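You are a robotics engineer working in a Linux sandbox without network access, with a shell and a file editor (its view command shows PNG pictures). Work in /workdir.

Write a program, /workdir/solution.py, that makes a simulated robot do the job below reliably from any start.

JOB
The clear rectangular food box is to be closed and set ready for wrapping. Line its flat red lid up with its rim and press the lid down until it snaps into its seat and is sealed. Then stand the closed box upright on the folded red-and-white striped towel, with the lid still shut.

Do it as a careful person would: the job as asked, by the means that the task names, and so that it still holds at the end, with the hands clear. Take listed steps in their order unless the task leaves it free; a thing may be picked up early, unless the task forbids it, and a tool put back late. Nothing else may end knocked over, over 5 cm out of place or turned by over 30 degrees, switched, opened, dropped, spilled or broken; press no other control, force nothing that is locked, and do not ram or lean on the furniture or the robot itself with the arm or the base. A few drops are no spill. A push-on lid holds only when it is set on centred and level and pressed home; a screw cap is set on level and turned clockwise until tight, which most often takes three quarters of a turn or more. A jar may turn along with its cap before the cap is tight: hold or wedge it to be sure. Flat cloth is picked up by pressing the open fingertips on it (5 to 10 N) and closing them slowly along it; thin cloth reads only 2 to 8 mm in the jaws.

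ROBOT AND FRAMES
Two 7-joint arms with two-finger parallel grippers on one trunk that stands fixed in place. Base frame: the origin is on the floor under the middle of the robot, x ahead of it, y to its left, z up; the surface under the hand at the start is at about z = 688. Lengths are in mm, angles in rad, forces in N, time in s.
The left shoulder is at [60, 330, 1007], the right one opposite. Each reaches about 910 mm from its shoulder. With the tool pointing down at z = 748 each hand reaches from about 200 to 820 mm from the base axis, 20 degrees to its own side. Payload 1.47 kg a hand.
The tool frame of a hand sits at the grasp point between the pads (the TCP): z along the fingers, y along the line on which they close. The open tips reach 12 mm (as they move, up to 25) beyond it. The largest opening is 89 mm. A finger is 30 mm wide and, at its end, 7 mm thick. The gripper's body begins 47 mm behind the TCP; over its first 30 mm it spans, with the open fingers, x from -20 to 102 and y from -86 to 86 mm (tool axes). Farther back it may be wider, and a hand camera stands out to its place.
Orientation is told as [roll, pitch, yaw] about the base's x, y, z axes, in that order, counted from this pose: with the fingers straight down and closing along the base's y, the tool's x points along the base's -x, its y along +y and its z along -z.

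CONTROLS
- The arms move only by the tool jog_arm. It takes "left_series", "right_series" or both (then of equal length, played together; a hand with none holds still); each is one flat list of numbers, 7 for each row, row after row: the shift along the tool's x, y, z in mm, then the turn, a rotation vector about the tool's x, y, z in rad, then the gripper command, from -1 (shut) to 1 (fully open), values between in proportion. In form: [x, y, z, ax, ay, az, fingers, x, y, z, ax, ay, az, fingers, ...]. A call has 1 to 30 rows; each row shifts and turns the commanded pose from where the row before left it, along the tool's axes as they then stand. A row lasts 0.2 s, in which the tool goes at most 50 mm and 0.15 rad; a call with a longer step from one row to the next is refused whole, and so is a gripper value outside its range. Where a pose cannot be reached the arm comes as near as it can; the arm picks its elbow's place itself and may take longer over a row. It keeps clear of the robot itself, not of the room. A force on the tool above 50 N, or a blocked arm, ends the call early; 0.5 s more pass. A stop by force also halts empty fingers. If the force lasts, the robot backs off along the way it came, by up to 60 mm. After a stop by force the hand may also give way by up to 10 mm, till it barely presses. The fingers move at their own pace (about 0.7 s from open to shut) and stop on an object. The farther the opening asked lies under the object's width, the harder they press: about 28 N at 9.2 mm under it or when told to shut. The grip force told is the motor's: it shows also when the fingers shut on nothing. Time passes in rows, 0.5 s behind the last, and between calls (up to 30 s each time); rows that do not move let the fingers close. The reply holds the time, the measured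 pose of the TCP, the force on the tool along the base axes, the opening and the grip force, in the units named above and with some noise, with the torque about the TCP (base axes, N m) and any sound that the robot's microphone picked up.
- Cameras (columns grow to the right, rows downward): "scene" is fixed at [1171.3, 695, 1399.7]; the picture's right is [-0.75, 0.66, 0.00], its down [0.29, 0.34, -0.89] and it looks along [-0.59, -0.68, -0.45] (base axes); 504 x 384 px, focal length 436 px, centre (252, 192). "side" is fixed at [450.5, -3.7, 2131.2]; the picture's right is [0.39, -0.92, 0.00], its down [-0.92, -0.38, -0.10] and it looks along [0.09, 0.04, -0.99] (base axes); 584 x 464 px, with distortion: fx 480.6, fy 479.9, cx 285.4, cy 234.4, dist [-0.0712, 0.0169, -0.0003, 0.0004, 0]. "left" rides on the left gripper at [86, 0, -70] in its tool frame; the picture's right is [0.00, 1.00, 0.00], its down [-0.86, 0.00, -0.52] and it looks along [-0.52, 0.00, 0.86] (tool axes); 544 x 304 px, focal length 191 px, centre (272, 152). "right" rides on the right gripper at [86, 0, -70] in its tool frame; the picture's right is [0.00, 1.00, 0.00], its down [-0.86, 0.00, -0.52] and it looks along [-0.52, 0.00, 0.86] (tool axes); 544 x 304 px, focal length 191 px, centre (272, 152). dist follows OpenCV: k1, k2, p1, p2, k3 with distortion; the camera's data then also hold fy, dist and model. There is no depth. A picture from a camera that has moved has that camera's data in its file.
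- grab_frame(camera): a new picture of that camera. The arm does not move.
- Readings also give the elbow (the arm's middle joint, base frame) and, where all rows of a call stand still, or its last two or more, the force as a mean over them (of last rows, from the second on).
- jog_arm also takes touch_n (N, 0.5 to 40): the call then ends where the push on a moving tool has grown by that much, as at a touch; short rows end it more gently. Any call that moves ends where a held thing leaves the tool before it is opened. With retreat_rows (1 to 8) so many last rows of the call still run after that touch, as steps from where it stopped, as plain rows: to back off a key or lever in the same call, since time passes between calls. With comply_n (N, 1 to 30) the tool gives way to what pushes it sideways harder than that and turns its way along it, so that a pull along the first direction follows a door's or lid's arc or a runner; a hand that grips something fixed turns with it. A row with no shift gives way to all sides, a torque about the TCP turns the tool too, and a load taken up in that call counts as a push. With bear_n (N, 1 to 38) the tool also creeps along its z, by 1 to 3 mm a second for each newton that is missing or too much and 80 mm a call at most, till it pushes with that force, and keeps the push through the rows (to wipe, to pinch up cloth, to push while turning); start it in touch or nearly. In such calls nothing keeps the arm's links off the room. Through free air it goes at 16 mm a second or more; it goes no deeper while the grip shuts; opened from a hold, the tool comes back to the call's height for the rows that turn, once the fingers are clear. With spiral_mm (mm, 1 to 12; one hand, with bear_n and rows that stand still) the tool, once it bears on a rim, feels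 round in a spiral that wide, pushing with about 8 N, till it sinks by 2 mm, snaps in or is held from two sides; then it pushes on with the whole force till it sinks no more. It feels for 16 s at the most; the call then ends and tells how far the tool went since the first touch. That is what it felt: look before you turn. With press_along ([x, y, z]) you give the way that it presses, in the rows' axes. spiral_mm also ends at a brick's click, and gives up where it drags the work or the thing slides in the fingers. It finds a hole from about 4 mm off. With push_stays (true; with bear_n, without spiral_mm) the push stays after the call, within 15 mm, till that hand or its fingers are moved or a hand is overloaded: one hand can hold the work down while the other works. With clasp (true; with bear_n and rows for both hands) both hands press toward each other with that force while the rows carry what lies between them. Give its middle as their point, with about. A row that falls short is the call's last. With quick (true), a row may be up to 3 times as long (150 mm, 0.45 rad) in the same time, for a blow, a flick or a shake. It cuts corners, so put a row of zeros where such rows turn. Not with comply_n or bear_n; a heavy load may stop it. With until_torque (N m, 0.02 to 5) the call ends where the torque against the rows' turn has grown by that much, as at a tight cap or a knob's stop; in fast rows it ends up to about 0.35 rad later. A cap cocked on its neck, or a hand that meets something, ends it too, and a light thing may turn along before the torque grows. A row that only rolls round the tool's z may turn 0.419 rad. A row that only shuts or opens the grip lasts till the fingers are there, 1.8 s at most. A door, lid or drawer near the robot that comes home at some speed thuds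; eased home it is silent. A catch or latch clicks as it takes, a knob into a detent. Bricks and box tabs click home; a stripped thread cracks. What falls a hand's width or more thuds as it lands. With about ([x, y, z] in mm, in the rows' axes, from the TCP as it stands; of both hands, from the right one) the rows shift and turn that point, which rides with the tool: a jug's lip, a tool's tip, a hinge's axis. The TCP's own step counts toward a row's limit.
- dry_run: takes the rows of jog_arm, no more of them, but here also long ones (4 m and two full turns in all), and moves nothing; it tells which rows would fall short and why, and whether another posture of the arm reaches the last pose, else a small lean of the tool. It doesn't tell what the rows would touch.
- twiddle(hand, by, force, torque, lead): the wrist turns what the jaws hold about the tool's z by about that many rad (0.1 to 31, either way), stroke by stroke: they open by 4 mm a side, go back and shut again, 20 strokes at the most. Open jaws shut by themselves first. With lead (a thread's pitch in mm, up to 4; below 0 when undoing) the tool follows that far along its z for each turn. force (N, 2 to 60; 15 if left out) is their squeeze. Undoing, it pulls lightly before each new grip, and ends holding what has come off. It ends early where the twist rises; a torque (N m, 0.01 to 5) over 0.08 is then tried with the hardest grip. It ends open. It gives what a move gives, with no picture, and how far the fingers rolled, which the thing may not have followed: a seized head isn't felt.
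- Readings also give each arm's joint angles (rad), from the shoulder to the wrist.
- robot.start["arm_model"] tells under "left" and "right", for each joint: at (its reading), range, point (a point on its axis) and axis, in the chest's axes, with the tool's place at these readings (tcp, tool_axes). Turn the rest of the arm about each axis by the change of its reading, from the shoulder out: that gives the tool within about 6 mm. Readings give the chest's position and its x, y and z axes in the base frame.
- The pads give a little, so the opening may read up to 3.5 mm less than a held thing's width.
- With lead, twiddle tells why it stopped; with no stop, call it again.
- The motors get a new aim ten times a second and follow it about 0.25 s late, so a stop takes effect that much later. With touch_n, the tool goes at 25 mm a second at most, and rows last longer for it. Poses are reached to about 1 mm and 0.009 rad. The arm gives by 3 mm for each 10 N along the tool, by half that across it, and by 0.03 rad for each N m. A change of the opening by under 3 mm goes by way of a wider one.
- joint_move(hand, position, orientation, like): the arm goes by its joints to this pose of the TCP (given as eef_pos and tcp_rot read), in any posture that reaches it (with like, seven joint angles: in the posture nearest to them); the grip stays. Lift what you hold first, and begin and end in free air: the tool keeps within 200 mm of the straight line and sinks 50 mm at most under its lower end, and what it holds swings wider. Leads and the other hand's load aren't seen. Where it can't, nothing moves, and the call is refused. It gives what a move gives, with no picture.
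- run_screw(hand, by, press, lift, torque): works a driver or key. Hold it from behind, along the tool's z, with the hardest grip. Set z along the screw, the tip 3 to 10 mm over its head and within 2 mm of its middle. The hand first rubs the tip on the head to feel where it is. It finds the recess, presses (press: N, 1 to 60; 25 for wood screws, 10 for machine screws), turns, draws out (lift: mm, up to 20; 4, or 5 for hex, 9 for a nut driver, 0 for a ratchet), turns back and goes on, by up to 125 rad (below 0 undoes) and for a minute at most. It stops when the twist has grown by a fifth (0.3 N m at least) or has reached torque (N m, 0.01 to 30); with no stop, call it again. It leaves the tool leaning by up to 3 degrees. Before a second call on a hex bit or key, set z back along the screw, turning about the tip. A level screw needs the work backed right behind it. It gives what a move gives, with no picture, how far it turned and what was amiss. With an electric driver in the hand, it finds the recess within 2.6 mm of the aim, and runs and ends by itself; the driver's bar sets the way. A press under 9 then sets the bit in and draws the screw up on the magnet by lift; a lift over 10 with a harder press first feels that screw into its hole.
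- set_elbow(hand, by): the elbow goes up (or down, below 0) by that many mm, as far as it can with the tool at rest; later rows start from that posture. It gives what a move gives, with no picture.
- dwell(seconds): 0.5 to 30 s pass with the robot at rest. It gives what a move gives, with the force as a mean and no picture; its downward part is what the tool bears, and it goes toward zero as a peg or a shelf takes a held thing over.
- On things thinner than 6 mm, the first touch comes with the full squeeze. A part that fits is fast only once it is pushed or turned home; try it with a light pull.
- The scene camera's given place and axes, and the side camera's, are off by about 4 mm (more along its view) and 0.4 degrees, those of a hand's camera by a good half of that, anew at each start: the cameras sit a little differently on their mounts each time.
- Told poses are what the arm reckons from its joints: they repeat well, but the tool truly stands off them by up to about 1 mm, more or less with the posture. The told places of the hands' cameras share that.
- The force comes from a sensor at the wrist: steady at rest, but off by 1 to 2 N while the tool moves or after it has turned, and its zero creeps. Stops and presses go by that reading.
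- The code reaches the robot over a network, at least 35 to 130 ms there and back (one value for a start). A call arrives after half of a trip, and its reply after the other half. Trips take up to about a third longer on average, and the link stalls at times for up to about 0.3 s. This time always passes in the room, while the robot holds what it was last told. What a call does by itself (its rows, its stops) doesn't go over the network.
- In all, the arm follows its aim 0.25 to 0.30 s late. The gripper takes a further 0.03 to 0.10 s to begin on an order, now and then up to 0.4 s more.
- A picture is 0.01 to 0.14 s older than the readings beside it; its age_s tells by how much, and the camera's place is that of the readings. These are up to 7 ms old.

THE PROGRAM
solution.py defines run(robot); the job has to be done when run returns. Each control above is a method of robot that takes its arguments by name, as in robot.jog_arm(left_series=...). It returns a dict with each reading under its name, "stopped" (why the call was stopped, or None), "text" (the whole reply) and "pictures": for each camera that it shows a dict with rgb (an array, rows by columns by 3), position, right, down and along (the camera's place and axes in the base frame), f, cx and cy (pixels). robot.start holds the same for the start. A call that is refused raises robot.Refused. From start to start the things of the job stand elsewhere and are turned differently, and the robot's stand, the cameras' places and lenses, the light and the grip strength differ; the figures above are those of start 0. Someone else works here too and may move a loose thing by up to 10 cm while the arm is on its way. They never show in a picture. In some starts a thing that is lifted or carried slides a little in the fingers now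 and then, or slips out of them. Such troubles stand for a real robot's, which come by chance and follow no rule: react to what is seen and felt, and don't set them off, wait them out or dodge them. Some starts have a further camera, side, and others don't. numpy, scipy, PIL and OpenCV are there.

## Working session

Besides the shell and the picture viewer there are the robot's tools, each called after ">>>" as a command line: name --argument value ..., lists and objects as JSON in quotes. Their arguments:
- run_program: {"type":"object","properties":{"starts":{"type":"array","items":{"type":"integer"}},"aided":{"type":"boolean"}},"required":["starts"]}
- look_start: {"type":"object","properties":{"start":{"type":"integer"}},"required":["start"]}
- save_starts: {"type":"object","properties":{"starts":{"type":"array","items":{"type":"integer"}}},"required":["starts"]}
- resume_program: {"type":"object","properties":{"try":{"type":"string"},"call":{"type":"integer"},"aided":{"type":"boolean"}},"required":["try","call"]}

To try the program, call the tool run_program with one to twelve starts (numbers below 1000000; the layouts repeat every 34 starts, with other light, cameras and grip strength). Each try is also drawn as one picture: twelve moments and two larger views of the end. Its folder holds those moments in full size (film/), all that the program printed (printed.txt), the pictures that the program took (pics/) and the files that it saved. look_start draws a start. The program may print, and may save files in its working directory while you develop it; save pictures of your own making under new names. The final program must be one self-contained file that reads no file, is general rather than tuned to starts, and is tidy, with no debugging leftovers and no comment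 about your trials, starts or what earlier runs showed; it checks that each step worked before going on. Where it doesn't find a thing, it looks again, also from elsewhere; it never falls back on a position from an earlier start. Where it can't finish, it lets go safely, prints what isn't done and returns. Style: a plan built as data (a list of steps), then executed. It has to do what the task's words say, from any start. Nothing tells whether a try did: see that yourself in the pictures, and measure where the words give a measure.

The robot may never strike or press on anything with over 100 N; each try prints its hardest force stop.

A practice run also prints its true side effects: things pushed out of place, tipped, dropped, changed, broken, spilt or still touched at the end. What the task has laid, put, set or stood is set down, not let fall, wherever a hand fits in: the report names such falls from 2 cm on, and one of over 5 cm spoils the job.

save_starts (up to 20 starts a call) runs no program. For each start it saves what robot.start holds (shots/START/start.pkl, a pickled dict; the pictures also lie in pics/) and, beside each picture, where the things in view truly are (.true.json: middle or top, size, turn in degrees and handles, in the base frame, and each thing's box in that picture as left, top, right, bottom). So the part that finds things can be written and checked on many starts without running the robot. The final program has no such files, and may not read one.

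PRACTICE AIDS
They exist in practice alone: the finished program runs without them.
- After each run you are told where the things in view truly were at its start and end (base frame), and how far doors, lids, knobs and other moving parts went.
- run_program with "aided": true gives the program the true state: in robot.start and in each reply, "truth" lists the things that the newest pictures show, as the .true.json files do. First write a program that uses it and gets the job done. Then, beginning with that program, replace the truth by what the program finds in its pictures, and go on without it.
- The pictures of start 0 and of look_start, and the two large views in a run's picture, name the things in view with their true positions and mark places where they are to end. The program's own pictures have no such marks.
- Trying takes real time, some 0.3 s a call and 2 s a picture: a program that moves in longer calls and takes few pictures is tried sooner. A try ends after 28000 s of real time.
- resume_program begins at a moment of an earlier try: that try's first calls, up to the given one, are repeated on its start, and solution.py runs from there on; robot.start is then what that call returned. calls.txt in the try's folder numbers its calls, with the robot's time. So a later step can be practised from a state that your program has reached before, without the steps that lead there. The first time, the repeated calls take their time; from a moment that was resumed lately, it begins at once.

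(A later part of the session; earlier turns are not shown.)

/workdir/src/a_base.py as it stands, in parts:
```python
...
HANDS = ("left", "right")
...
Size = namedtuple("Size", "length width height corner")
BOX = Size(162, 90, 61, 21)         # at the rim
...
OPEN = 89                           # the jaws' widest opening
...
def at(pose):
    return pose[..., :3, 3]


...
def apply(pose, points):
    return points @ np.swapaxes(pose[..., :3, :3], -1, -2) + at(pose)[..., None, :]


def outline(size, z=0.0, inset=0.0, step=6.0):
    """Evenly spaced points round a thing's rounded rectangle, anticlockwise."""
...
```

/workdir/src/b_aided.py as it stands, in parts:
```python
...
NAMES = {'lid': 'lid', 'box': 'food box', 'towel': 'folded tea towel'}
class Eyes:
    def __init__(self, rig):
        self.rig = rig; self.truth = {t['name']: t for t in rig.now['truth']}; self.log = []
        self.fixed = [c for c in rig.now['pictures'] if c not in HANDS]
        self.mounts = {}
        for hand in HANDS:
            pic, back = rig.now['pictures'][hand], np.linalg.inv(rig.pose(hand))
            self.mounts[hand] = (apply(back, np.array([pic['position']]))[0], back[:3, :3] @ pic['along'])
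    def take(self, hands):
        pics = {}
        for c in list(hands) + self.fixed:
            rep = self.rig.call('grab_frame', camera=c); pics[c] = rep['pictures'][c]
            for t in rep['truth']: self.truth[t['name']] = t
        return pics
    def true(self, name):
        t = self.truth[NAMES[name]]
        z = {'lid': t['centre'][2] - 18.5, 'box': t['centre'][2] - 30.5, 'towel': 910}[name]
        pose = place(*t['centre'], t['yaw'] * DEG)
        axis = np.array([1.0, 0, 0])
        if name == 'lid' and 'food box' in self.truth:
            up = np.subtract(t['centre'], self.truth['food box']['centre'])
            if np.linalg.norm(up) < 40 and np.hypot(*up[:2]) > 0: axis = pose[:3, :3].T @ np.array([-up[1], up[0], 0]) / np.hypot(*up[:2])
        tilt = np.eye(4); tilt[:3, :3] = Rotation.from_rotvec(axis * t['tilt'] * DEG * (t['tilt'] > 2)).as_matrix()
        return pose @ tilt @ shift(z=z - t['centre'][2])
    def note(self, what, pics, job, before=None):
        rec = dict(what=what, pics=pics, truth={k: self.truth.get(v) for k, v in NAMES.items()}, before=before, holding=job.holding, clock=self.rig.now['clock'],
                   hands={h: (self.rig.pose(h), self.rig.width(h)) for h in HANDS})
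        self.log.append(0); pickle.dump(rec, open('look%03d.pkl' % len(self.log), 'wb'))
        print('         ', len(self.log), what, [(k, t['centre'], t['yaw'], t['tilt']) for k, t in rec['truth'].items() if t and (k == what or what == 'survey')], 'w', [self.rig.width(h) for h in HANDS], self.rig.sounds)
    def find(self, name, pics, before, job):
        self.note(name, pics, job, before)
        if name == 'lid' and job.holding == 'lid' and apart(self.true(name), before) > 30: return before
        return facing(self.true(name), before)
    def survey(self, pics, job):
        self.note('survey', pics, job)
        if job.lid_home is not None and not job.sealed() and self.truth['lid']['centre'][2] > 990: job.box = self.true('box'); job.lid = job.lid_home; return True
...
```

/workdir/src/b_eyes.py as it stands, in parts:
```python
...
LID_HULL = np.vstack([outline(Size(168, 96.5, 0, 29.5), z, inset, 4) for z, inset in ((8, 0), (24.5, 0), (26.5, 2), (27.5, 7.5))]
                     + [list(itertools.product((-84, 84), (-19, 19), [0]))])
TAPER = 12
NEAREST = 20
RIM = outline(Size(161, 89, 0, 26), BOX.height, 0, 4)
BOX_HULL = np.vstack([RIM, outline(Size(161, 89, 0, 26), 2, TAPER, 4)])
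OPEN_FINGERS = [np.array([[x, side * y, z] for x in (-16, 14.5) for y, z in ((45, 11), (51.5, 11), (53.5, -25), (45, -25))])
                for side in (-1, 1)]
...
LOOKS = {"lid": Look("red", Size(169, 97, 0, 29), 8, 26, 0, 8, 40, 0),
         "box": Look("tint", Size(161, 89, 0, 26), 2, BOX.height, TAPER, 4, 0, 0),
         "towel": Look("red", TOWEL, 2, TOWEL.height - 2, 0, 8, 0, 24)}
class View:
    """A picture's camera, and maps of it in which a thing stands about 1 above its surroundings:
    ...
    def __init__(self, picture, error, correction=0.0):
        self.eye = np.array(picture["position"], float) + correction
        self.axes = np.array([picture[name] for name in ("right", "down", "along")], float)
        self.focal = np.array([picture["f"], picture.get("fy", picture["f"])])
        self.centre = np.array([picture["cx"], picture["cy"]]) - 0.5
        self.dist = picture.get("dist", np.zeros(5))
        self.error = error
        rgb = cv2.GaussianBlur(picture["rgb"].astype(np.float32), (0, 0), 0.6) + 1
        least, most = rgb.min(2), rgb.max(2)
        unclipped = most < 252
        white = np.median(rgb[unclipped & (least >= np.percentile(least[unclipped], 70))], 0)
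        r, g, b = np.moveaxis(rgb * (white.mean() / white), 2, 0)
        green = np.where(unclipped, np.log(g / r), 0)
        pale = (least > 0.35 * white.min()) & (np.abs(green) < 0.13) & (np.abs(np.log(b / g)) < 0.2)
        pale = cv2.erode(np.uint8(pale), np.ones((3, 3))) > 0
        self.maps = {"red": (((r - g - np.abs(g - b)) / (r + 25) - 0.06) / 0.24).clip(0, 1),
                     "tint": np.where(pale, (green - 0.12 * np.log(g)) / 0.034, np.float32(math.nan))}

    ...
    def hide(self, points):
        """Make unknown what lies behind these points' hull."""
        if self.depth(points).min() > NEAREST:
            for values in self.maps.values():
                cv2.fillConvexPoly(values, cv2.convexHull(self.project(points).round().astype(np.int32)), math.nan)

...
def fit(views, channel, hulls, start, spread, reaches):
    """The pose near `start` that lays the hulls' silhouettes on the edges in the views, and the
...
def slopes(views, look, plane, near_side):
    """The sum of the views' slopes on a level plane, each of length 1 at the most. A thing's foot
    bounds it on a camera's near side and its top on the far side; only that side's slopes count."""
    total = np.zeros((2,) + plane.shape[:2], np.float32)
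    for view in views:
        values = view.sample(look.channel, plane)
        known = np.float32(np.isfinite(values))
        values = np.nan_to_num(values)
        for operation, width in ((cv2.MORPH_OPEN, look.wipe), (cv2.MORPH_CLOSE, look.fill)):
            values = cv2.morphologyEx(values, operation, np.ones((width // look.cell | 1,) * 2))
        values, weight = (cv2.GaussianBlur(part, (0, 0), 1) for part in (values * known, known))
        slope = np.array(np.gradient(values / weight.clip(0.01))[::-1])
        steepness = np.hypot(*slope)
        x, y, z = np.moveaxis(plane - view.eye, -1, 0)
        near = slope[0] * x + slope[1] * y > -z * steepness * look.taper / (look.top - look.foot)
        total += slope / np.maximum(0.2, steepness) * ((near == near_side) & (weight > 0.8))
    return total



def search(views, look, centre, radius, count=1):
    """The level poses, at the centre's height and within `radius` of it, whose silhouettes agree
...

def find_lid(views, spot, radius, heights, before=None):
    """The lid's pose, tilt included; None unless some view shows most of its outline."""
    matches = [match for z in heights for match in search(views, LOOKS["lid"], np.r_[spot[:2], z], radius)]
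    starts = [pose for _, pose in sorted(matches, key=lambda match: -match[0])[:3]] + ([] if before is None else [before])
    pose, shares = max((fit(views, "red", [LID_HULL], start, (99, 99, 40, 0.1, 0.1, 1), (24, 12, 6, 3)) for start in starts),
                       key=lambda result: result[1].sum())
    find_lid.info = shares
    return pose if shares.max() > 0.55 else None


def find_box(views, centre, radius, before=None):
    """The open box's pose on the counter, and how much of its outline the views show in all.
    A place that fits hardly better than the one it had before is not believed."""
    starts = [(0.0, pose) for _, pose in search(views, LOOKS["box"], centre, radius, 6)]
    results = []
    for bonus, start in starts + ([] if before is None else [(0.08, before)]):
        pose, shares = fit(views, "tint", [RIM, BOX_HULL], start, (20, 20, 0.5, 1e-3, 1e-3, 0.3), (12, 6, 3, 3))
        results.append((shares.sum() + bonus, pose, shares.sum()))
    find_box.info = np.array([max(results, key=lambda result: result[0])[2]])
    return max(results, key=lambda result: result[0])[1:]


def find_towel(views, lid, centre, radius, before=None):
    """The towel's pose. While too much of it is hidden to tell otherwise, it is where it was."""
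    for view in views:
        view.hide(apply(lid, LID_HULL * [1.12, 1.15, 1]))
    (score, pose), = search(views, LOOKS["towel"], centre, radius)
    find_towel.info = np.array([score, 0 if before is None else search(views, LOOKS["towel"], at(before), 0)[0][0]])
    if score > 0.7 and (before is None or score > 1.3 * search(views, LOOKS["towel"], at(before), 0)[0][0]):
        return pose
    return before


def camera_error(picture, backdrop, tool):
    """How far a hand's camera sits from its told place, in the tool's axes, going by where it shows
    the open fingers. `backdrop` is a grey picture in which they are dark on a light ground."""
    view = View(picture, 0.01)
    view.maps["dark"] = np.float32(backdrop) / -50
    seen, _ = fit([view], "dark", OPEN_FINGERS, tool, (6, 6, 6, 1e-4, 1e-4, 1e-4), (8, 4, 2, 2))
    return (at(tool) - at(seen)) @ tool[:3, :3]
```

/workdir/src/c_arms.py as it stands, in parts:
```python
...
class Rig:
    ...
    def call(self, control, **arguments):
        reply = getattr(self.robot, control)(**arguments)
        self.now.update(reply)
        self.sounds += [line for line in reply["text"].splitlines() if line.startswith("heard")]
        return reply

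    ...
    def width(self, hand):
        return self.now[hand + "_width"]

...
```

```bash
cd /workdir; cat src/e_steps.py
```

```text
# ------------------------------------------------------------------------------------------- steps

# The clasped lid's way onto the rim: x, y, its skirt's height over the rim, pitch and roll (degrees).
# The fit is too close to aim at. So a low tab, a low side of the skirt and a low end of it are in
# turn hooked outside the rim, and push the light box into line while the lid comes level.
HOOK_TAB = [(-8, 0, 12, -5, 0), (6, 0, 12, -5, 0), (11, 0, 5, 0, 0)]
HOOK_SKIRT = [(10.5, -7, 5, 0, 0), (10.5, -7, 1.5, 1, 8), (10.5, 8, 1, 1, 8), (10.5, 12, -2, 2.5, 0),
              (7.5, 13, -2.5, 2.5, 0), (6, 14, -5.5, 0, 0)]
LOOKOUTS = [(0, 50), (0, 20), (-35, 45), (35, 45), (0, 65)]     # a hand's bearing and lean (degrees)


def over_rim(x, y, height, pitch, roll):
    return shift(x, y, BOX.height + height) @ turn("y", pitch * DEG) @ turn("x", roll * DEG) @ shift(z=-TAB_DROP)


def other(hand):
    return HANDS[1 - HANDS.index(hand)]


class Job:
    """What is known about the things, and the steps of the plan."""

    def __init__(self, robot):
        self.rig = Rig(robot)
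        self.chains = self.rig.chains
        self.eyes = Eyes(self.rig)
        self.counter = self.lid = self.box = self.towel = None
        self.lid_home = None        # where the lid was picked up from the counter
        self.refused_snap = False   # pressing did not shut the lid as it lies now
        self.holding = None         # "rim", "lid" or "body"
        self.grips = {}             # the poses of the hands that are at a thing, in that thing's frame
        self.span = None            # the clasping hands' distance
        self.swivel = None          # the closed box's turn on its way to the towel
        self.droop = None           # the gripped box's pose, relative to where it would be if level

    # ---- what holds

    def sealed(self):
        return any("snap" in sound for sound in self.rig.sounds)

    def lid_is_on(self):
        return self.lid[2, 3] > self.counter + SEAT / 2

    def lid_is_level(self):
        return tilt_of(self.lid) < 4 * DEG and abs(self.lid[2, 3] - SEAT - self.standing_box()[2, 3]) < 6

    def lid_is_askew(self):
        return self.lid_is_on() and not self.sealed() and (self.refused_snap or not self.lid_is_level())

    def box_is_placed(self):
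        ends = self.box @ turn("z", np.array([0, math.pi]))
        return (clearance(self.box, self.lid, self.towel) > 8
                and np.isfinite(workable(self.chains, ends, self.lid, self.towel)).any())

    def box_is_on_towel(self):
        return apart(self.box, self.towel) < 25 and self.lid_is_level()

    def standing_box(self):
        on_towel = outside(at(self.box), self.towel, TOWEL) < 0
        return levelled(self.box, self.counter + TOWEL.height * on_towel)

    def carry_plan(self):
        """The closed box's frame for the body grip and its turn on the way; None if there is none."""
        ends = self.standing_box() @ turn("z", np.array([0, math.pi]))
        swivels, costs = plan_carry(self.chains, ends, self.towel, self.lid_home)
        if np.isfinite(costs.min()) and self.lid_is_level():
            return ends[costs.argmin()], swivels[costs.argmin()]
        return None

    # ---- looking

    def see(self, name, hands, moved=math.inf):
        """Find a thing anew; it is a setback if it is gone or over `moved` from where it was."""
        before = getattr(self, name)
        pose = self.eyes.find(name, self.eyes.take(hands), before, self)
        if pose is None:
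            raise Setback("the %s is not to be seen" % name)
        setattr(self, name, pose)
        if name == "lid" and self.lid_is_on() and self.holding != "lid":
            self.box = pose @ shift(z=-SEAT)
        if name != "towel" and drift(pose, before) > moved:
            raise Setback("the %s is %.0f mm from where it was" % (name, drift(pose, before)))
        return pose

    def inspect(self, name):
        """Take a close look at a thing from above."""
        hand, view = plan_view(self.chains, self.eyes.mounts, levelled(getattr(self, name), self.counter))
        self.park(other(hand))
        self.rig.opening[hand] = OPEN
        self.rig.travel({hand: view})
        return self.see(name, [hand])

    def survey(self):
        for azimuth, lean in LOOKOUTS:
            self.rig.opening = dict.fromkeys(HANDS, OPEN)
            self.rig.travel({hand: self.lookout(hand, azimuth, lean) for hand in HANDS})
            if self.eyes.survey(self.eyes.take(HANDS), self):
                return
        raise Setback("the lid, the box and the towel are not all to be seen")

    # ---- getting out of the way

    def lookout(self, hand, azimuth=0, lean=LOOKOUTS[0][1]):
        return self.chains[hand].shoulder @ turn("z", azimuth * DEG) @ shift(330, 0, 230) @ AHEAD @ turn("y", lean * DEG)

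    def rise(self, hand, height):
        """Go up until the TCP is that high over the counter, toward the shoulder if it is far out."""
        pose = self.rig.pose(hand)
        if self.counter is None or pose[2, 3] > self.counter + height - 5:
            return
        inward = (at(self.chains[hand].shoulder) - at(pose))[:2] / apart(self.chains[hand].shoulder, pose)
        pulls = np.arange(0, 161, 40)
        goals = shift(*np.outer(inward, pulls), self.counter + height - pose[2, 3]) @ pose
        self.rig.move({hand: [goals[best(strain(self.chains[hand].room([goals])) + 0.2 * pulls)[0]]]})

    def park(self, hand):
        rest = self.lookout(hand)
        if self.rig.miss(hand, rest) > 10:
            self.rise(hand, 180)
            if abs(self.rig.now[hand + "_joint angles"][4]) > 0.9:
                self.rig.swing(hand, rest)
            else:
                self.rig.travel({hand: rest})

    def let_go(self):
        """Set down whatever is held and draw the hands away from the things."""
        if self.holding == "lid":
            self.put_lid_back()
        elif self.holding == "body":
            self.lower_box()
        elif self.holding == "rim":
            self.release_rim()
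        for hand in list(self.grips):
            del self.grips[hand]
            self.rig.move({hand: [backed(self.rig.pose(hand), 60)]}, 15)
        for hand in HANDS:
            self.rise(hand, 150)
        for hand in HANDS:
            self.park(hand)

    # ---- the open box

    def slide_box(self):
        self.inspect("box")
        for _ in range(4):
            if self.box_is_placed():
                return
            goal = work_place(self.chains, self.box, self.lid, self.towel)
            hand, taken, carried, path = plan_slide(self.chains, self.box, goal, self.lid)
            self.pinch_rim(hand, taken)
            lifted = [pose @ shift(z=3) for pose in path]
            self.rig.move({hand: [pose @ taken for pose in lifted[:2]] + [pose @ carried for pose in lifted[2:]]}, 20)
            self.rig.move({hand: [path[-1] @ carried]}, 2)
            self.release_rim()
            self.box = path[-1]
            self.inspect("box")
        raise Setback("the box does not come to stand where both arms reach it")

    def pinch_rim(self, hand, grip):
        self.park(other(hand))
        self.rig.opening[hand] = 40
        self.rig.travel({hand: backed(self.box @ grip, 60)})
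        box = self.see("box", [hand], 20)
        self.grips = {hand: grip}
        self.rig.move({hand: [backed(box @ grip, 36)]}, 15)
        if self.rig.feel({hand: [box @ grip]}):
            raise Setback("a finger met something on its way to the box's wall")
        self.see("box", [hand], 12)
        self.holding = "rim"
        self.rig.fingers(hand, 0)
        if not 2 < self.rig.width(hand) < 14:
            raise Setback("the box's wall is not between the fingers")

    def release_rim(self):
        hand, = self.grips
        self.rig.fingers(hand, 30)
        self.holding, self.grips = None, {}
        self.rig.move({hand: [backed(self.rig.pose(hand), 60)]}, 15)

    # ---- the lid

    def clasp_lid(self):
        leans = plan_clasp(self.chains, self.lid_home, levelled(self.box, self.counter)[None])[0]
        on_box = self.lid_is_on()

        def hands(gap, z):
            lid = leftward(levelled(self.lid, self.lid[2, 3] if on_box else self.counter))
            return {hand: [lid @ clasp_grip(hand, leans[hand][0], gap, z)] for hand in HANDS}

        self.rig.opening = dict.fromkeys(HANDS, 0)
        for hand in HANDS:
            self.rig.travel({hand: hands(20, 75 - 30 * on_box)[hand][0]})
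        self.see("lid", HANDS, 25)
        self.rig.move(hands(12, 26), 20)
        self.see("lid", HANDS, 8)
        self.grips = dict.fromkeys(HANDS)
        if self.rig.feel(hands(10, 0)):
            raise Setback("a finger met something beside the lid")
        self.see("lid", HANDS, 6)
        self.rig.move(hands(0, 0), 2)
        self.span = apart(*map(self.rig.pose, HANDS))
        self.hold_lid({hand: [self.rig.pose(hand)] for hand in HANDS}, 10)
        self.lid = between(*(self.rig.pose(hand) @ np.linalg.inv(clasp_grip(hand, leans[hand][0])) for hand in HANDS), 0.5)
        self.holding, self.grips = "lid", {hand: np.linalg.inv(self.lid) @ self.rig.pose(hand) for hand in HANDS}

    def hold_lid(self, paths, step):
        middle = sum(at(self.rig.pose(hand)) for hand in HANDS) / 2
        done = self.rig.clasp(paths, middle, step)
        pressing = min(np.linalg.norm(self.rig.force(hand)) for hand in HANDS) > 3
        if not pressing or abs(apart(*map(self.rig.pose, HANDS)) - self.span) > 8:
            self.spread_hands()
            raise Setback("the lid is not between the hands")
        if not done or max(self.rig.miss(hand, paths[hand][-1]) for hand in HANDS) > 12:
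            raise Setback("the hands could not carry the lid on")

    def carry_lid(self, poses, step=7):
        self.hold_lid({hand: [pose @ self.grips[hand] for pose in poses] for hand in HANDS}, step)
        self.lid = poses[-1]

    def ferry_lid(self, goal):
        """Carry the lid on at its height, in legs short enough for one call each."""
        start = self.lid
        for share in np.linspace(0, 1, math.ceil(drift(start, goal) / 110) + 1)[1:]:
            self.carry_lid([between(start, goal, share)])

    def spread_hands(self):
        poses = {hand: self.rig.pose(hand) for hand in HANDS}
        self.holding, self.grips = None, {}
        middle = sum(map(at, poses.values())) / 2
        out = {hand: (at(pose) - middle) * [1, 1, 0] / np.linalg.norm(at(pose) - middle) for hand, pose in poses.items()}
        self.rig.move({hand: [shift(*14 * out[hand]) @ poses[hand]] for hand in HANDS}, 4)
        self.rig.move({hand: [shift(*22 * out[hand] + [0, 0, 45]) @ poses[hand]] for hand in HANDS}, 20)

    def put_lid_back(self):
        self.lid = between(*(self.rig.pose(hand) @ np.linalg.inv(self.grips[hand]) for hand in HANDS), 0.5)
        if apart(self.lid, self.lid_home) > 10:
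            self.carry_lid([levelled(self.lid, self.counter + LID_LIFT)])
            self.ferry_lid(levelled(self.lid_home, self.counter + LID_LIFT))
        self.carry_lid([levelled(self.lid_home, self.counter + 2)])
        self.spread_hands()

    def take_lid_off(self):
        self.clasp_lid()
        self.put_lid_back()
        self.refused_snap = False
        self.see("lid", HANDS, 30)

    def lift_lid(self):
        self.lid_home = leftward(levelled(self.lid, self.counter))
        self.clasp_lid()
        self.lid_home = self.lid
        self.carry_lid([self.lid @ shift(z=LID_LIFT)], 10)

    def seat_lid(self):
        level = self.lid_home[2, 3]
        self.ferry_lid(levelled(leftward(self.box), level) @ PEEP)
        felt = between(*(self.rig.pose(hand) @ np.linalg.inv(self.grips[hand]) for hand in HANDS), 0.5)
        box, lid = leftward(self.see("box", HANDS, 25)), self.see("lid", HANDS, 10)
        if tilt_of(lid) > 6 * DEG:
            raise Setback("the lid has tipped between the hands")
        self.grips = {hand: np.linalg.inv(levelled(lid, felt[2, 3])) @ felt @ self.grips[hand] for hand in HANDS}
        free = np.array([self.rig.force(hand)[2] for hand in HANDS])

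        def loads():
            return np.array([self.rig.force(hand)[2] for hand in HANDS]) - free

        box = levelled(box, level)
        self.carry_lid([box @ over_rim(-8, 0, 22, -5, 0)])
        self.carry_lid([box @ over_rim(*point) for point in HOOK_TAB], 2)
        if loads().max() > 3:
            raise Setback("a tab of the lid came down on the rim")
        for first in (0, 3):
            self.carry_lid([box @ over_rim(*point) for point in HOOK_SKIRT[first:first + 3]], 2)
        for _ in range(3):
            if loads().max() > 2.5:     # the end that is down draws the box along, in under the caught one
                box = box @ shift(4 * np.sign(loads()[0] - loads()[1]), 2)
                self.carry_lid([box @ over_rim(*HOOK_SKIRT[-1])], 1)
        if loads().max() > 2.5:
            raise Setback("the lid caught on the rim")
        self.carry_lid([box @ NUDGE @ shift(z=1)], 1)
        self.spread_hands()
        self.see("lid", HANDS)
        if self.lid_is_askew() or not self.lid_is_on():
            raise Setback("the lid does not lie level on the rim")

    def touch_lid(self, hand, opening, touch):
        """Bring the fingertips down on the lid's middle; `touch` is about where they will meet it."""
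        self.park(other(hand))
        self.rig.opening[hand] = opening
        self.rig.travel({hand: shift(z=50) @ touch})
        before = self.lid
        touch = shift(*(at(self.see("lid", [hand], 20)) - at(before))[:2]) @ touch
        self.grips = {hand: None}
        self.rig.move({hand: [shift(z=14) @ touch]}, 20)
        if not self.rig.feel({hand: [shift(z=-10) @ touch]}, 1.5, 2):
            raise Setback("the fingers did not meet the lid")

    def leave_lid(self, hand):
        self.grips = {}
        self.rig.move({hand: [shift(z=50) @ self.rig.pose(hand)]}, 20)
        self.see("lid", [hand])

    def press_lid(self):
        index, poses, cost = plan_press(self.chains, levelled(self.lid, self.counter + SEAT)[None])
        if not np.isfinite(cost[0]):
            raise Setback("no hand reaches the lid's middle")
        hand = HANDS[index[0]]
        self.touch_lid(hand, 0, poses[0])
        level = self.rig.pose(hand)[2, 3] - TIP - PANEL - NUDGE[2, 3]
        for force in (20, 32):
            self.rig.play({hand: self.rig.still(hand, 8)}, bear_n=force)
            if self.sealed():
                break
        else:
            self.refused_snap = True
            raise Setback("the lid did not snap shut")
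        if abs(level - self.counter) < 8:
            self.counter = level
        self.leave_lid(hand)

    # ---- the closed box

    def drag_box(self):
        start = levelled(self.box, self.counter)
        hand, grip, goal = plan_drag(self.chains, start, self.towel, self.lid_home)
        self.touch_lid(hand, 70, levelled(self.box, self.box[2, 3]) @ grip)
        grip = np.linalg.inv(levelled(self.box, self.counter)) @ self.rig.pose(hand)
        rows = self.rig.rows({hand: [goal @ grip]}, 6)[hand]
        self.rig.play({hand: self.rig.still(hand, 3) + rows}, bear_n=5)
        self.lid = goal @ shift(z=SEAT)
        self.leave_lid(hand)

    def take_box(self):
        hand = nearest_hand(self.chains, self.towel)
        for each in HANDS:
            self.park(each)
        self.see("towel", HANDS)
        plan = self.carry_plan()
        if plan is None:
            raise Setback("the closed box cannot be gripped where it stands")
        planned, self.swivel = plan

        def grip():
            return facing(self.standing_box(), planned) @ BODY_GRIP

        self.rig.swing(hand, shift(z=130) @ backed(grip(), REACH_IN))
        self.rig.opening[hand] = OPEN
        self.see("lid", [hand], 25)
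        if self.rig.feel({hand: [backed(grip(), REACH_IN)]}, 5, 6):
            raise Setback("the hand met something on its way down")
        self.see("lid", [hand], 10)
        self.grips = {hand: BODY_GRIP}
        self.rig.move({hand: [backed(grip(), REACH_IN - 12)]}, 10)
        if self.rig.feel({hand: [grip()]}):
            raise Setback("a finger met something on its way round the box")
        self.see("lid", [hand], 8)
        self.rig.fingers(hand, 0)
        self.holding, self.droop = "body", np.eye(4)
        self.grips = {hand: np.linalg.inv(facing(self.standing_box(), planned)) @ self.rig.pose(hand)}
        self.check_hold()

    def check_hold(self):
        """Make sure that the closed box is in the jaws, and allow for how it sits in them now.
        Returns how far its lowest corner hangs below where a level box's would be."""
        (hand, grip), = self.grips.items()
        tool = self.rig.pose(hand)
        if not 62 < self.rig.width(hand) < 86:
            raise Setback("the box is not in the jaws")
        self.lid = tool @ np.linalg.inv(grip) @ self.droop @ shift(z=SEAT)
        box = self.see("lid", [hand]) @ shift(z=-SEAT)
        pads = np.linalg.solve(box, tool[:, 3])[:3]
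        print('      pads', pads, tilt_of(box) / DEG, self.rig.width(hand))
        if tilt_of(box) > 22 * DEG or np.linalg.norm(pads - at(BODY_GRIP)) > 20:
            raise Setback("the box has slipped too far in the jaws")
        level = place(*at(tool), yaw_of(box)) @ shift(*-pads)
        self.grips, self.droop = {hand: np.linalg.inv(level) @ tool}, np.linalg.inv(level) @ box
        return -apply(self.droop, outline(BOX, inset=10))[:, 2].min()

    def stand_box(self):
        hand, = self.grips
        start, sag = self.standing_box(), 0
        for leg in (0, 1, 2, 3, 3, 3):
            pose = carry_path(start, self.towel, self.lid_home, self.swivel)[leg]
            self.rig.move({hand: [shift(z=sag) @ pose @ self.grips[hand]]}, 30)
            sag = self.check_hold()
            self.see("towel", HANDS)
            if leg == 3 and apart(self.box, self.towel) < 12:
                break
        self.lower_box()

    def lower_box(self):
        """Press the box down, which also levels it in the jaws, and draw the open fingers out."""
        (hand, grip), = self.grips.items()
        pose = self.rig.pose(hand)
        self.rig.feel({hand: [shift(z=self.counter + 16 - pose[2, 3]) @ pose]}, 2, 8)
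        self.rig.fingers(hand, OPEN)
        self.holding, self.grips = None, {}
        box = self.rig.pose(hand) @ np.linalg.inv(grip)
        self.lid = box @ shift(z=SEAT)
        self.rig.move({hand: [box @ shift(-50, 0, 2) @ grip]}, 8)
        self.rig.move({hand: [box @ shift(-85, 0, 15) @ grip]}, 15)
        self.see("lid", [hand])

    def finish(self):
        self.let_go()
        self.see("lid", HANDS)
        self.see("towel", HANDS)
        if not self.box_is_on_towel():
            raise Setback("the box does not stand upright in the middle of the towel")


Step = namedtuple("Step", "task action needed")

PLAN = [
    Step("find the lid, the box and the towel", Job.survey, lambda job: True),
    Step("take the lid off again, as it lies askew", Job.take_lid_off, Job.lid_is_askew),
    Step("slide the box to where both arms reach", Job.slide_box, lambda job: not job.lid_is_on()),
    Step("pick up the lid", Job.lift_lid, lambda job: not job.lid_is_on()),
    Step("line the lid up with the rim", Job.seat_lid, lambda job: job.holding == "lid"),
    Step("press the lid home", Job.press_lid, lambda job: not job.sealed()),
    Step("draw the closed box to where it can be gripped", Job.drag_box,
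         lambda job: not job.box_is_on_towel() and job.carry_plan() is None),
    Step("pick up the closed box", Job.take_box, lambda job: not job.box_is_on_towel()),
    Step("stand the box on the towel", Job.stand_box, lambda job: job.holding == "body"),
    Step("clear the hands and check the result", Job.finish, lambda job: True),
]
ROUNDS = 6


def run(robot):
    job = Job(robot)
    for _ in range(ROUNDS):
        try:
            for index, step in enumerate(PLAN):
                if step.needed(job):
                    print("%6.1f s  %s" % (job.rig.now["clock"], step.task))
                    step.action(job)
            print("Done: the closed box stands on the towel.")
            return
        except (Setback, robot.Refused) as trouble:
            print("          setback: %s" % trouble)
        for _ in range(3):
            try:
                job.let_go()
                break
            except (Setback, robot.Refused) as trouble:
                print("          setback while letting go: %s" % trouble)
    print("Not done: " + "; ".join(step.task for step in PLAN[index:]))
```

```bash
cd /workdir/dev; for f in ds.py base.py cache.py t7.py t9.py t10.py t11.py; do echo "#### $f"; cat $f; done; ls /workdir/runs
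```

```text
#### ds.py
import pickle, glob, os, re, numpy as np, cv2
def runs():
    return sorted(d for d in glob.glob('/workdir/runs/0*') if os.path.exists(d + '/look005.pkl'))
def looks(d):
    return [pickle.load(open(f, 'rb')) for f in sorted(glob.glob(d + '/look*.pkl'))]
def sheet(ims, cols, name='/workdir/dev/v.png', size=(408, 228), labels=None):
    t = []
    for i, im in enumerate(ims):
        s = min(size[0] / im.shape[1], size[1] / im.shape[0]); r = cv2.resize(im, None, fx=s, fy=s, interpolation=cv2.INTER_AREA if s < 1 else cv2.INTER_NEAREST)
        c = np.zeros((size[1], size[0], 3), np.uint8); c[:r.shape[0], :r.shape[1]] = r[:size[1], :size[0]] if r.ndim == 3 else r[:size[1], :size[0], None]
        if labels: cv2.putText(c, str(labels[i]), (3, 13), 0, 0.45, (255, 255, 0), 1)
        t.append(c)
    while len(t) % cols: t.append(np.zeros_like(t[0]))
    cv2.imwrite(name, np.vstack([np.hstack(t[i:i + cols]) for i in range(0, len(t), cols)])[..., ::-1])
#### base.py
import sys; sys.path.insert(0,'/workdir/dev')
from ds import *
exec(open('/workdir/src/a_base.py').read())
np.set_printoptions(precision=2, suppress=True, linewidth=200)
def true(l, name):
    T=l['truth']; t = T[name]
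    z = {'lid': t['centre'][2] - 18.5, 'box': t['centre'][2] - 30.5, 'towel': 910}[name]
    pose = place(*t['centre'], t['yaw'] * DEG)
    axis = np.array([1.0, 0, 0])
    if name == 'lid' and T['box']:
        up = np.subtract(t['centre'], T['box']['centre'])
        if np.linalg.norm(up) < 40 and np.hypot(*up[:2]) > 0: axis = pose[:3, :3].T @ np.array([-up[1], up[0], 0]) / np.hypot(*up[:2])
    tilt = np.eye(4); tilt[:3, :3] = Rotation.from_rotvec(axis * t['tilt'] * DEG * (t['tilt'] > 2)).as_matrix()
    return pose @ tilt @ shift(z=z - t['centre'][2])
def proj(c,P):
    d=np.asarray(P)-c['position']; z=d@c['along']; x=d@c['right']/z; y=d@c['down']/z
    if 'dist' in c:
        k1,k2,p1,p2,k3=c['dist']; r=x*x+y*y; s=1+k1*r+k2*r*r; x,y=x*s,y*s
    return np.stack([c['f']*x+c['cx'],c.get('fy',c['f'])*y+c['cy']],-1)
#### cache.py
exec(open('/workdir/dev/base.py').read()); exec(open('/workdir/src/b_eyes.py').read())
def load(sel,dirs=None):
    for d in dirs or runs():
        L=looks(d); s=pickle.load(open('/workdir/shots/%s/start.pkl'%d.split('start')[1],'rb'))
        cor={h:camera_error(L[0]['pics'][h],np.maximum(L[0]['pics'][h]['rgb'].mean(2),s['pictures'][h]['rgb'].mean(2)),L[0]['hands'][h][0]) for h in HANDS}
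        for i,l in enumerate(L):
            l['id']='%s/%d'%(os.path.basename(d),i+1); l['cor']=cor; l['i']=i+1; l['last']=len(L)-i
            if sel(l): yield l
def views(l,skip=()):
    return [View(p,1.2,l['hands'][c][0][:3,:3]@l['cor'][c]) if c in HANDS else View(p,4) for c,p in l['pics'].items() if c not in skip]
def err(pose,T,z):
    pose=facing(pose,T); e=np.linalg.inv(T@shift(z=z))@pose@shift(z=z)
    return np.r_[at(e),Rotation.from_matrix(e[:3,:3]).as_rotvec()/DEG]
#### t7.py
exec(open('/workdir/dev/cache.py').read())
import time
rng=np.random.default_rng(1); G={}
t=time.time()
for l in load(lambda l:l['what']=='lid'):
    T=true(l,'lid'); V=views(l,sys.argv[1:]); b=l['before']
    if l['holding'] is None: b=shift(*rng.uniform(-70,70,2),0)@b@turn('z',rng.uniform(-.5,.5))
    pose=find_lid(V,at(b)[:2],130,[b[2,3],910,958],b)
    dist=min(np.linalg.norm(v.eye-at(T)) for v in V)
    key=(l['holding'],sum(c in HANDS for c in l['pics']),'counter' if T[2,3]<920 else 'box' if T[2,3]<960 else 'up','far' if dist>300 else 'near')
    if pose is None: print(l['id'],key,'NONE',find_lid.info); continue
    e=err(pose,T,18.5); G.setdefault(key,[]).append(np.r_[e,find_lid.info.max()])
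    if np.abs(e[:3]).max()>4 or np.abs(e[3:]).max()>2.5 or find_lid.info.max()<0.7: print(l['id'],key,e,find_lid.info,'tilt',l['truth']['lid']['tilt'])
for k,e in G.items(): print(k,len(e),'med',np.median(e,0),'sd',np.std(e,0))
print(time.time()-t)
#### t9.py
exec(open('/workdir/dev/cache.py').read())
import time
rng=np.random.default_rng(1); G={}
t=time.time()
for l in load(lambda l:l['what']=='box'):
    T=true(l,'box'); V=views(l,("scene","side")); b=levelled(l['before'],910)
    b=shift(*rng.uniform(-1,1,2)*float(sys.argv[1]),0)@b@turn("z",rng.uniform(-1,1)*float(sys.argv[1])/140)
    pose,q=find_box(V,at(b),150,b); info=find_box.info; pose=pose if q>0.3 else None
    dist=V[0].eye[2]-971
    key=(l['holding'],'far' if dist>170 else 'mid' if dist>120 else 'near')
    for v in V: v.hide(apply(T,BOX_HULL*[1.1,1.15,1]))
    find_box(V,at(b),150,b); other=find_box.info
    if pose is None: print(l['id'],key,'NONE',info); continue
    e=err(pose,T,30); G.setdefault(key,[]).append(np.r_[e[[0,1,2,5]],info[0],other[0]])
    if np.abs(e[:3]).max()>3 or np.abs(e[3:]).max()>2 or info.sum()<0.45 or other.sum()>0.25: print(l['id'],key,e,info,other)
for k,e in G.items(): print(k,len(e),'med',np.median(e,0),'sd',np.std(e,0))
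print(time.time()-t)
#### t10.py
exec(open('/workdir/dev/cache.py').read())
for l in load(lambda l:l['what']=='survey' and l['i']==1,runs()[2:]):
    out=l['id'].ljust(15)
    for skip in ((),('side',),('side','scene')):
        V=views(l,skip); c=np.array([500,0,0.])
        lid=find_lid(V,c,800,(900,925)); 
        if lid is None: out+='| none'; continue
        c[2]=lid[2,3]; out+='| lid %.1f dz%4.1f'%(drift(lid,true(l,'lid')),c[2]-910)
        T=true(l,'box'); b,q=find_box(V,c,800); out+=' box e%3.0f q%.2f'%(drift(b,T),q)
        tw=find_towel(V,lid,c,800); to=' tow %s %.2f'%('none' if tw is None else round(apart(tw,true(l,'towel'))),find_towel.info[0])
        for v in V: v.hide(apply(T,BOX_HULL*[1.1,1.1,1]))
        out+=' next %.2f'%find_box(V,c,800)[1]+to
    print(out,flush=True)
#### t11.py
exec(open('/workdir/dev/cache.py').read())
src=open('/workdir/src/b_eyes.py').read()
LL=[l for l in load(lambda l:l['what']=='box' and l['id']!='024_start11/3',runs()[2:])]
for l in LL: l['pics']={c:p for c,p in l['pics'].items() if c in HANDS}
def ev(k=0.12,step=0.034,thr=0.4,L=161,W=89,C=26,taper=12,zr=61,V=None):
    exec(src.replace('0.12 * np.log(g)) / 0.034','%f * np.log(g)) / %f'%(k,step)).replace('fall[pick] > 0.4','fall[pick] > %f'%thr),globals())
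    R=outline(Size(L,W,0,C),zr,0,4); H=np.vstack([R,outline(Size(L,W,0,C),2,taper,4)])
    rng=np.random.default_rng(0); Q=[];F=[];E=[]
    for i,l in enumerate(LL):
        Vs=V[i] if V else views(l); T=levelled(true(l,'box'),910)
        sp=(20,20,.5,1e-3,1e-3,.3)
        p,q=fit(Vs,'tint',[R,H],T@place(*rng.uniform(-4,4,2),0,rng.uniform(-.04,.04)),sp,(12,6,3,3)); Q.append(q.sum()); E.append(err(p,T,30)[[0,1,5]])
        if not V:
            a=rng.uniform(0,6.3); p,q=fit(Vs,'tint',[R,H],T@place(50*math.cos(a),50*math.sin(a),0,0.6),sp,(12,6,3,3))
            if drift(p,T)>20: F.append(q.sum())
    E=np.array(E)
    return np.mean(np.minimum(E**2,16)*[1,1,2])-4*np.mean(Q),np.percentile(Q,[0,3,10,50]),np.percentile(F or [0],[50,90,100]),np.sqrt((E**2).mean(0)),np.abs(E).max(0)
for kw in (dict(k=0.05,step=0.025,thr=0.35),dict(k=0.08,step=0.029,thr=0.3),dict(k=0.1,step=0.031,thr=0.3),dict(k=0.12,step=0.034,thr=0.3)):
    print(kw,*ev(**kw),flush=True)
ev(k=0.1,step=0.031,thr=0.3); V=[views(l) for l in LL]
names='L W C taper zr'.split(); x=np.array([161,89,26,12,61.]); f=lambda x: ev(k=0.1,step=0.031,thr=0.3,V=V,**dict(zip(names,x))); c=f(x); print(*c)
for sc in (1,0.5):
    for j in range(len(x)):
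        for sg in (1,-1):
            imp=False
            while True:
                y=x.copy(); y[j]+=sg*sc*(2 if j in(2,3) else 1); c2=f(y)
                if c2[0]<c[0]: x,c=y,c2; imp=True
                else: break
            if imp: break
    print(x,*c,flush=True)
002_start0
003_start0
004_start0
005_start0
005_start1
005_start2
005_start5
006_start0
006_start2
007_start13
008_start13
009_start13
010_start0
011_start1
012_start1
013_start1
014_start1
015_start1
016_start1
017_start1
018_start1
019_start1
020_start1
021_start0
021_start3
022_start0
022_start3
023_start0
023_start18
023_start3
024_start1
024_start10
024_start11
024_start12
024_start13
024_start2
024_start4
024_start5
024_start6
024_start8
025_start4
026_start13
027_start1
028_start11
028_start13
028_start14
028_start15
028_start16
028_start17
028_start19
028_start7
028_start9
```

```bash
cd /workdir; cp -r src src_v1; python - <<'EOF'
import re
p='/workdir/src/b_eyes.py'; s=open(p).read()
s=s.replace('''TAPER = 12
NEAREST = 20
RIM = outline(Size(161, 89, 0, 26), BOX.height, 0, 4)
BOX_HULL = np.vstack([RIM, outline(Size(161, 89, 0, 26), 2, TAPER, 4)])
''','''TAPER = 12
NEAREST = 20
RIM = outline(Size(164, 91, 0, 29), 59, 0, 4)
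BOX_HULL = np.vstack([RIM, outline(Size(164, 91, 0, 29), 2, TAPER, 4)])
''')
s=s.replace("(green - 0.12 * np.log(g)) / 0.034","(green - 0.09 * np.log(g)) / 0.03").replace("fall[pick] > 0.4","fall[pick] > 0.3")
open(p,'w').write(s)
EOF
cd dev; (timeout 550 python t10.py > o10.txt 2>&1 &) ; timeout 550 python t9.py 20; sleep 5; cat o10.txt
```

```text
021_start3/13 ('lid', 'near') [ 0.5   0.9   0.49  0.   -0.   -1.5 ] [0.35] [0.24]
022_start0/10 ('lid', 'near') [ 1.36 -2.91  0.47  0.    0.    7.36] [0.51] [0.16]
023_start0/13 ('lid', 'near') [  0.73 -14.07   0.5    0.    -0.    -2.29] [0.36] [0.18]
024_start1/3 (None, 'mid') [-1.56 -0.06  0.46 -0.   -0.   -0.37] [0.81] [0.3]
024_start10/10 ('lid', 'near') [-0.41  1.65  0.59  0.   -0.    2.91] [0.42] [0.]
024_start11/3 (None, 'mid') [-51.52 -15.56   0.45  -0.     0.    -0.7 ] [0.9] [0.6]
024_start4/13 (None, 'mid') [ 0.88  0.16  0.49 -0.    0.    0.7 ] [0.57] [0.35]
024_start4/16 (None, 'mid') [ 1.1  -0.36  0.49  0.   -0.   -0.69] [0.58] [0.33]
024_start5/22 ('lid', 'near') [ 0.11  1.84  0.54 -0.   -0.   -4.14] [0.54] [0.16]
028_start11/9 ('lid', 'near') [  2.68   8.39   0.43  -0.     0.   -12.27] [0.35] [0.29]
028_start13/9 ('lid', 'near') [ 0.43  0.72  0.63 -0.   -0.   -0.18] [0.44] [0.13]
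028_start15/9 ('lid', 'near') [-1.48 -2.58  0.34 -0.    0.    2.67] [0.54] [0.13]
028_start17/9 ('lid', 'near') [-0.19  0.92  0.38  0.    0.   -4.1 ] [0.55] [0.15]
(None, 'far') 61 med [-0.2  -0.04  0.39  0.07  0.94  0.11] sd [0.61 0.72 0.07 0.33 0.1  0.06]
(None, 'mid') 33 med [-0.17 -0.27  0.43  0.1   0.81  0.15] sd [8.85 2.73 0.06 0.38 0.12 0.12]
(None, 'near') 28 med [-0.11 -0.12  0.46  0.37  0.74  0.08] sd [0.54 0.72 0.06 0.39 0.12 0.06]
('lid', 'near') 24 med [ 0.18  0.6   0.47 -0.48  0.54  0.15] sd [0.77 3.58 0.09 3.26 0.11 0.07]
('lid', 'mid') 4 med [-0.03 -0.45  0.57  0.44  0.87  0.02] sd [0.36 0.63 0.04 0.14 0.03 0.08]
50.019307136535645
022_start3/1   | lid 0.8 dz 4.9 box e  3 q2.60 next 0.71 tow 9 2.11| lid 1.0 dz 4.6 box e  3 q1.62 next 0.61 tow 4 1.36| lid 1.1 dz 4.4 box e  4 q0.81 next 0.38 tow none 0.58
023_start0/1   | lid 0.9 dz 0.6 box e  2 q3.27 next 0.41 tow 4 2.95| lid 0.8 dz 0.4 box e  2 q2.36 next 0.57 tow 4 2.10| lid 1.6 dz 0.4 box e  4 q1.55 next 0.46 tow 4 1.46
023_start18/1  | lid 1.6 dz 2.2 box e  1 q1.79 next 0.78 tow 1 3.11| lid 1.9 dz 2.5 box e  2 q1.14 next 0.49 tow 7 2.32| lid 1.8 dz 2.2 box e 91 q0.58 next 0.34 tow 11 1.50
023_start3/1   | lid 0.8 dz 4.6 box e  4 q2.56 next 0.78 tow 9 2.13| lid 0.9 dz 4.8 box e  5 q1.54 next 0.59 tow 9 1.36| lid 0.7 dz 4.1 box e  5 q0.76 next 0.38 tow none 0.60
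024_start1/1   | lid 0.7 dz 1.1 box e  3 q3.27 next 0.71 tow 3 3.13| lid 0.3 dz 0.4 box e  3 q2.30 next 0.54 tow 3 2.22| lid 0.6 dz 0.6 box e  3 q1.57 next 0.34 tow 8 1.58
024_start10/1  | lid 1.7 dz 1.5 box e  3 q2.94 next 0.64 tow 6 3.02| lid 1.6 dz 1.1 box e  2 q1.98 next 0.71 tow 6 2.22| lid 1.7 dz 0.9 box e  2 q1.19 next 0.28 tow 7 1.46
024_start11/1  | lid 2.4 dz 1.7 box e  3 q2.77 next 0.81 tow 2 2.11| lid 2.2 dz 1.2 box e  3 q1.98 next 0.45 tow 2 1.49| lid 2.9 dz 1.6 box e  4 q1.17 next 0.59 tow 9 0.72
024_start12/1  | lid 2.1 dz 0.6 box e  4 q3.33 next 0.85 tow 5 2.75| lid 2.1 dz 0.6 box e  4 q2.35 next 0.55 tow 9 1.88| lid 2.8 dz 0.7 box e  4 q1.55 next 0.34 tow 5 1.21
024_start13/1  | lid 0.6 dz 3.2 box e  1 q3.12 next 0.57 tow 3 3.11| lid 0.6 dz 2.9 box e  2 q2.11 next 0.41 tow 9 2.20| lid 0.5 dz 3.7 box e  2 q1.37 next 0.40 tow 3 1.59
```

```bash
cd /workdir; python - <<'EOF'
p='/workdir/src/b_eyes.py'; s=open(p).read()
i=s.index('def find_lid('); j=s.index('def camera_error(')
s=s[:i].rstrip()+'''


def find_lid(views, spot, radius, heights, before=None):
    """The lid's pose, tilt included; None unless some view shows most of its outline."""
    matches = [match for z in heights for match in search(views, LOOKS["lid"], np.r_[spot[:2], z], radius)]
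    starts = [pose for _, pose in sorted(matches, key=lambda match: -match[0])[:3]] + ([] if before is None else [before])
    pose, shares = max((fit(views, "red", [LID_HULL], start, (99, 99, 40, 0.1, 0.1, 1), (24, 12, 6, 3)) for start in starts),
                       key=lambda result: result[1].sum())
    trace("lid", pose, shares)
    return pose if shares.max() > 0.55 else None


def find_box(views, centre, radius, before=None):
    """The open box's likeliest pose on the counter, and the shares of its outline in the two views
    that show it best, added up. A place that fits hardly better than its last one is not believed."""
    starts = [(0.0, pose) for _, pose in search(views, LOOKS["box"], centre, radius, 6)]
    results = []
    for bonus, start in starts + ([] if before is None else [(0.08, before)]):
        pose, shares = fit(views, "tint", [RIM, BOX_HULL], start, (20, 20, 0.5, 1e-3, 1e-3, 0.3), (12, 6, 3, 3))
        results.append((shares.sum() + bonus, pose, np.sort(shares)[-2:].sum()))
    trace("box", *max(results, key=lambda result: result[0])[1:])
    return max(results, key=lambda result: result[0])[1:]


def find_towel(views, lid, centre, radius, before=None):
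    """The towel's pose. While too much of it is hidden to tell otherwise, it is where it was."""
    for view in views:
        view.hide(apply(lid, LID_HULL * [1.12, 1.15, 1]))
    (score, pose), = search(views, LOOKS["towel"], centre, radius)
    trace("towel", pose, np.array([score, 0 if before is None else search(views, LOOKS["towel"], at(before), 0)[0][0]]))
    if score > 0.7 and (before is None or score > 1.3 * search(views, LOOKS["towel"], at(before), 0)[0][0]):
        return pose
    return before


'''+s[j:].rstrip()+'''


class Eyes:
    """The cameras, with what has been learnt about how those on the hands sit."""

    def __init__(self, rig):
        self.rig = rig
        self.fixed = [camera for camera in rig.now["pictures"] if camera not in HANDS]
        self.mounts, self.backdrops, self.errors = {}, {}, dict.fromkeys(HANDS, np.zeros(3))
        for hand in HANDS:
            picture, back = rig.now["pictures"][hand], np.linalg.inv(rig.pose(hand))
            self.mounts[hand] = apply(back, np.array([picture["position"]]))[0], back[:3, :3] @ picture["along"]
            self.backdrops[hand] = picture["rgb"].mean(2) * (rig.width(hand) > OPEN - 1)

    def view(self, camera, calibrate=False):
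        picture = self.rig.call("grab_frame", camera=camera)["pictures"][camera]
        if camera in self.fixed:
            return View(picture, 4)
        tool = self.rig.pose(camera)
        if calibrate and self.rig.width(camera) > OPEN - 1:
            self.backdrops[camera] = np.maximum(self.backdrops[camera], picture["rgb"].mean(2))
            self.errors[camera] = camera_error(picture, self.backdrops[camera], tool)
        return View(picture, 1.2, tool[:3, :3] @ self.errors[camera])

    def look(self, *cameras, calibrate=False):
        return [self.view(camera, calibrate) for camera in cameras]
'''
s=s.replace("    return total\n\n\n\n","    return total\n\n\n")
open(p,'w').write(s)
EOF
grep -n "self.see(\|inspect(" src/e_steps.py | wc -l; cat dev/o10.txt | tail -12
```

```text
23
023_start0/1   | lid 0.9 dz 0.6 box e  2 q3.27 next 0.41 tow 4 2.95| lid 0.8 dz 0.4 box e  2 q2.36 next 0.57 tow 4 2.10| lid 1.6 dz 0.4 box e  4 q1.55 next 0.46 tow 4 1.46
023_start18/1  | lid 1.6 dz 2.2 box e  1 q1.79 next 0.78 tow 1 3.11| lid 1.9 dz 2.5 box e  2 q1.14 next 0.49 tow 7 2.32| lid 1.8 dz 2.2 box e 91 q0.58 next 0.34 tow 11 1.50
023_start3/1   | lid 0.8 dz 4.6 box e  4 q2.56 next 0.78 tow 9 2.13| lid 0.9 dz 4.8 box e  5 q1.54 next 0.59 tow 9 1.36| lid 0.7 dz 4.1 box e  5 q0.76 next 0.38 tow none 0.60
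024_start1/1   | lid 0.7 dz 1.1 box e  3 q3.27 next 0.71 tow 3 3.13| lid 0.3 dz 0.4 box e  3 q2.30 next 0.54 tow 3 2.22| lid 0.6 dz 0.6 box e  3 q1.57 next 0.34 tow 8 1.58
024_start10/1  | lid 1.7 dz 1.5 box e  3 q2.94 next 0.64 tow 6 3.02| lid 1.6 dz 1.1 box e  2 q1.98 next 0.71 tow 6 2.22| lid 1.7 dz 0.9 box e  2 q1.19 next 0.28 tow 7 1.46
024_start11/1  | lid 2.4 dz 1.7 box e  3 q2.77 next 0.81 tow 2 2.11| lid 2.2 dz 1.2 box e  3 q1.98 next 0.45 tow 2 1.49| lid 2.9 dz 1.6 box e  4 q1.17 next 0.59 tow 9 0.72
024_start12/1  | lid 2.1 dz 0.6 box e  4 q3.33 next 0.85 tow 5 2.75| lid 2.1 dz 0.6 box e  4 q2.35 next 0.55 tow 9 1.88| lid 2.8 dz 0.7 box e  4 q1.55 next 0.34 tow 5 1.21
024_start13/1  | lid 0.6 dz 3.2 box e  1 q3.12 next 0.57 tow 3 3.11| lid 0.6 dz 2.9 box e  2 q2.11 next 0.41 tow 9 2.20| lid 0.5 dz 3.7 box e  2 q1.37 next 0.40 tow 3 1.59
024_start2/1   | lid 1.7 dz-1.3 box e  2 q2.99 next 0.53 tow 3 3.00| lid 1.9 dz-1.5 box e  4 q2.01 next 0.54 tow 3 2.12| lid 1.4 dz-2.1 box e  3 q1.21 next 0.53 tow 20 1.28
024_start4/1   | lid 1.3 dz 2.2 box e  4 q3.00 next 0.83 tow 3 1.83| lid 1.8 dz 1.1 box e  4 q1.98 next 0.68 tow 3 1.24| lid 2.5 dz 2.7 box e  4 q1.21 next 0.53 tow none 0.50
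024_start5/1   | lid 0.7 dz 0.0 box e  1 q3.13 next 0.66 tow 3 3.27| lid 1.2 dz 0.2 box e  2 q2.21 next 0.57 tow 3 2.33| lid 1.5 dz-0.2 box e  3 q1.30 next 0.41 tow 3 1.59
024_start6/1   | lid 1.3 dz-1.7 box e  1 q2.70 next 0.74 tow 4 3.10| lid 1.3 dz-1.9 box e  2 q1.75 next 0.58 tow 8 2.37| lid 1.0 dz-2.4 box e  1 q1.02 next 0.48 tow 8 1.47
```

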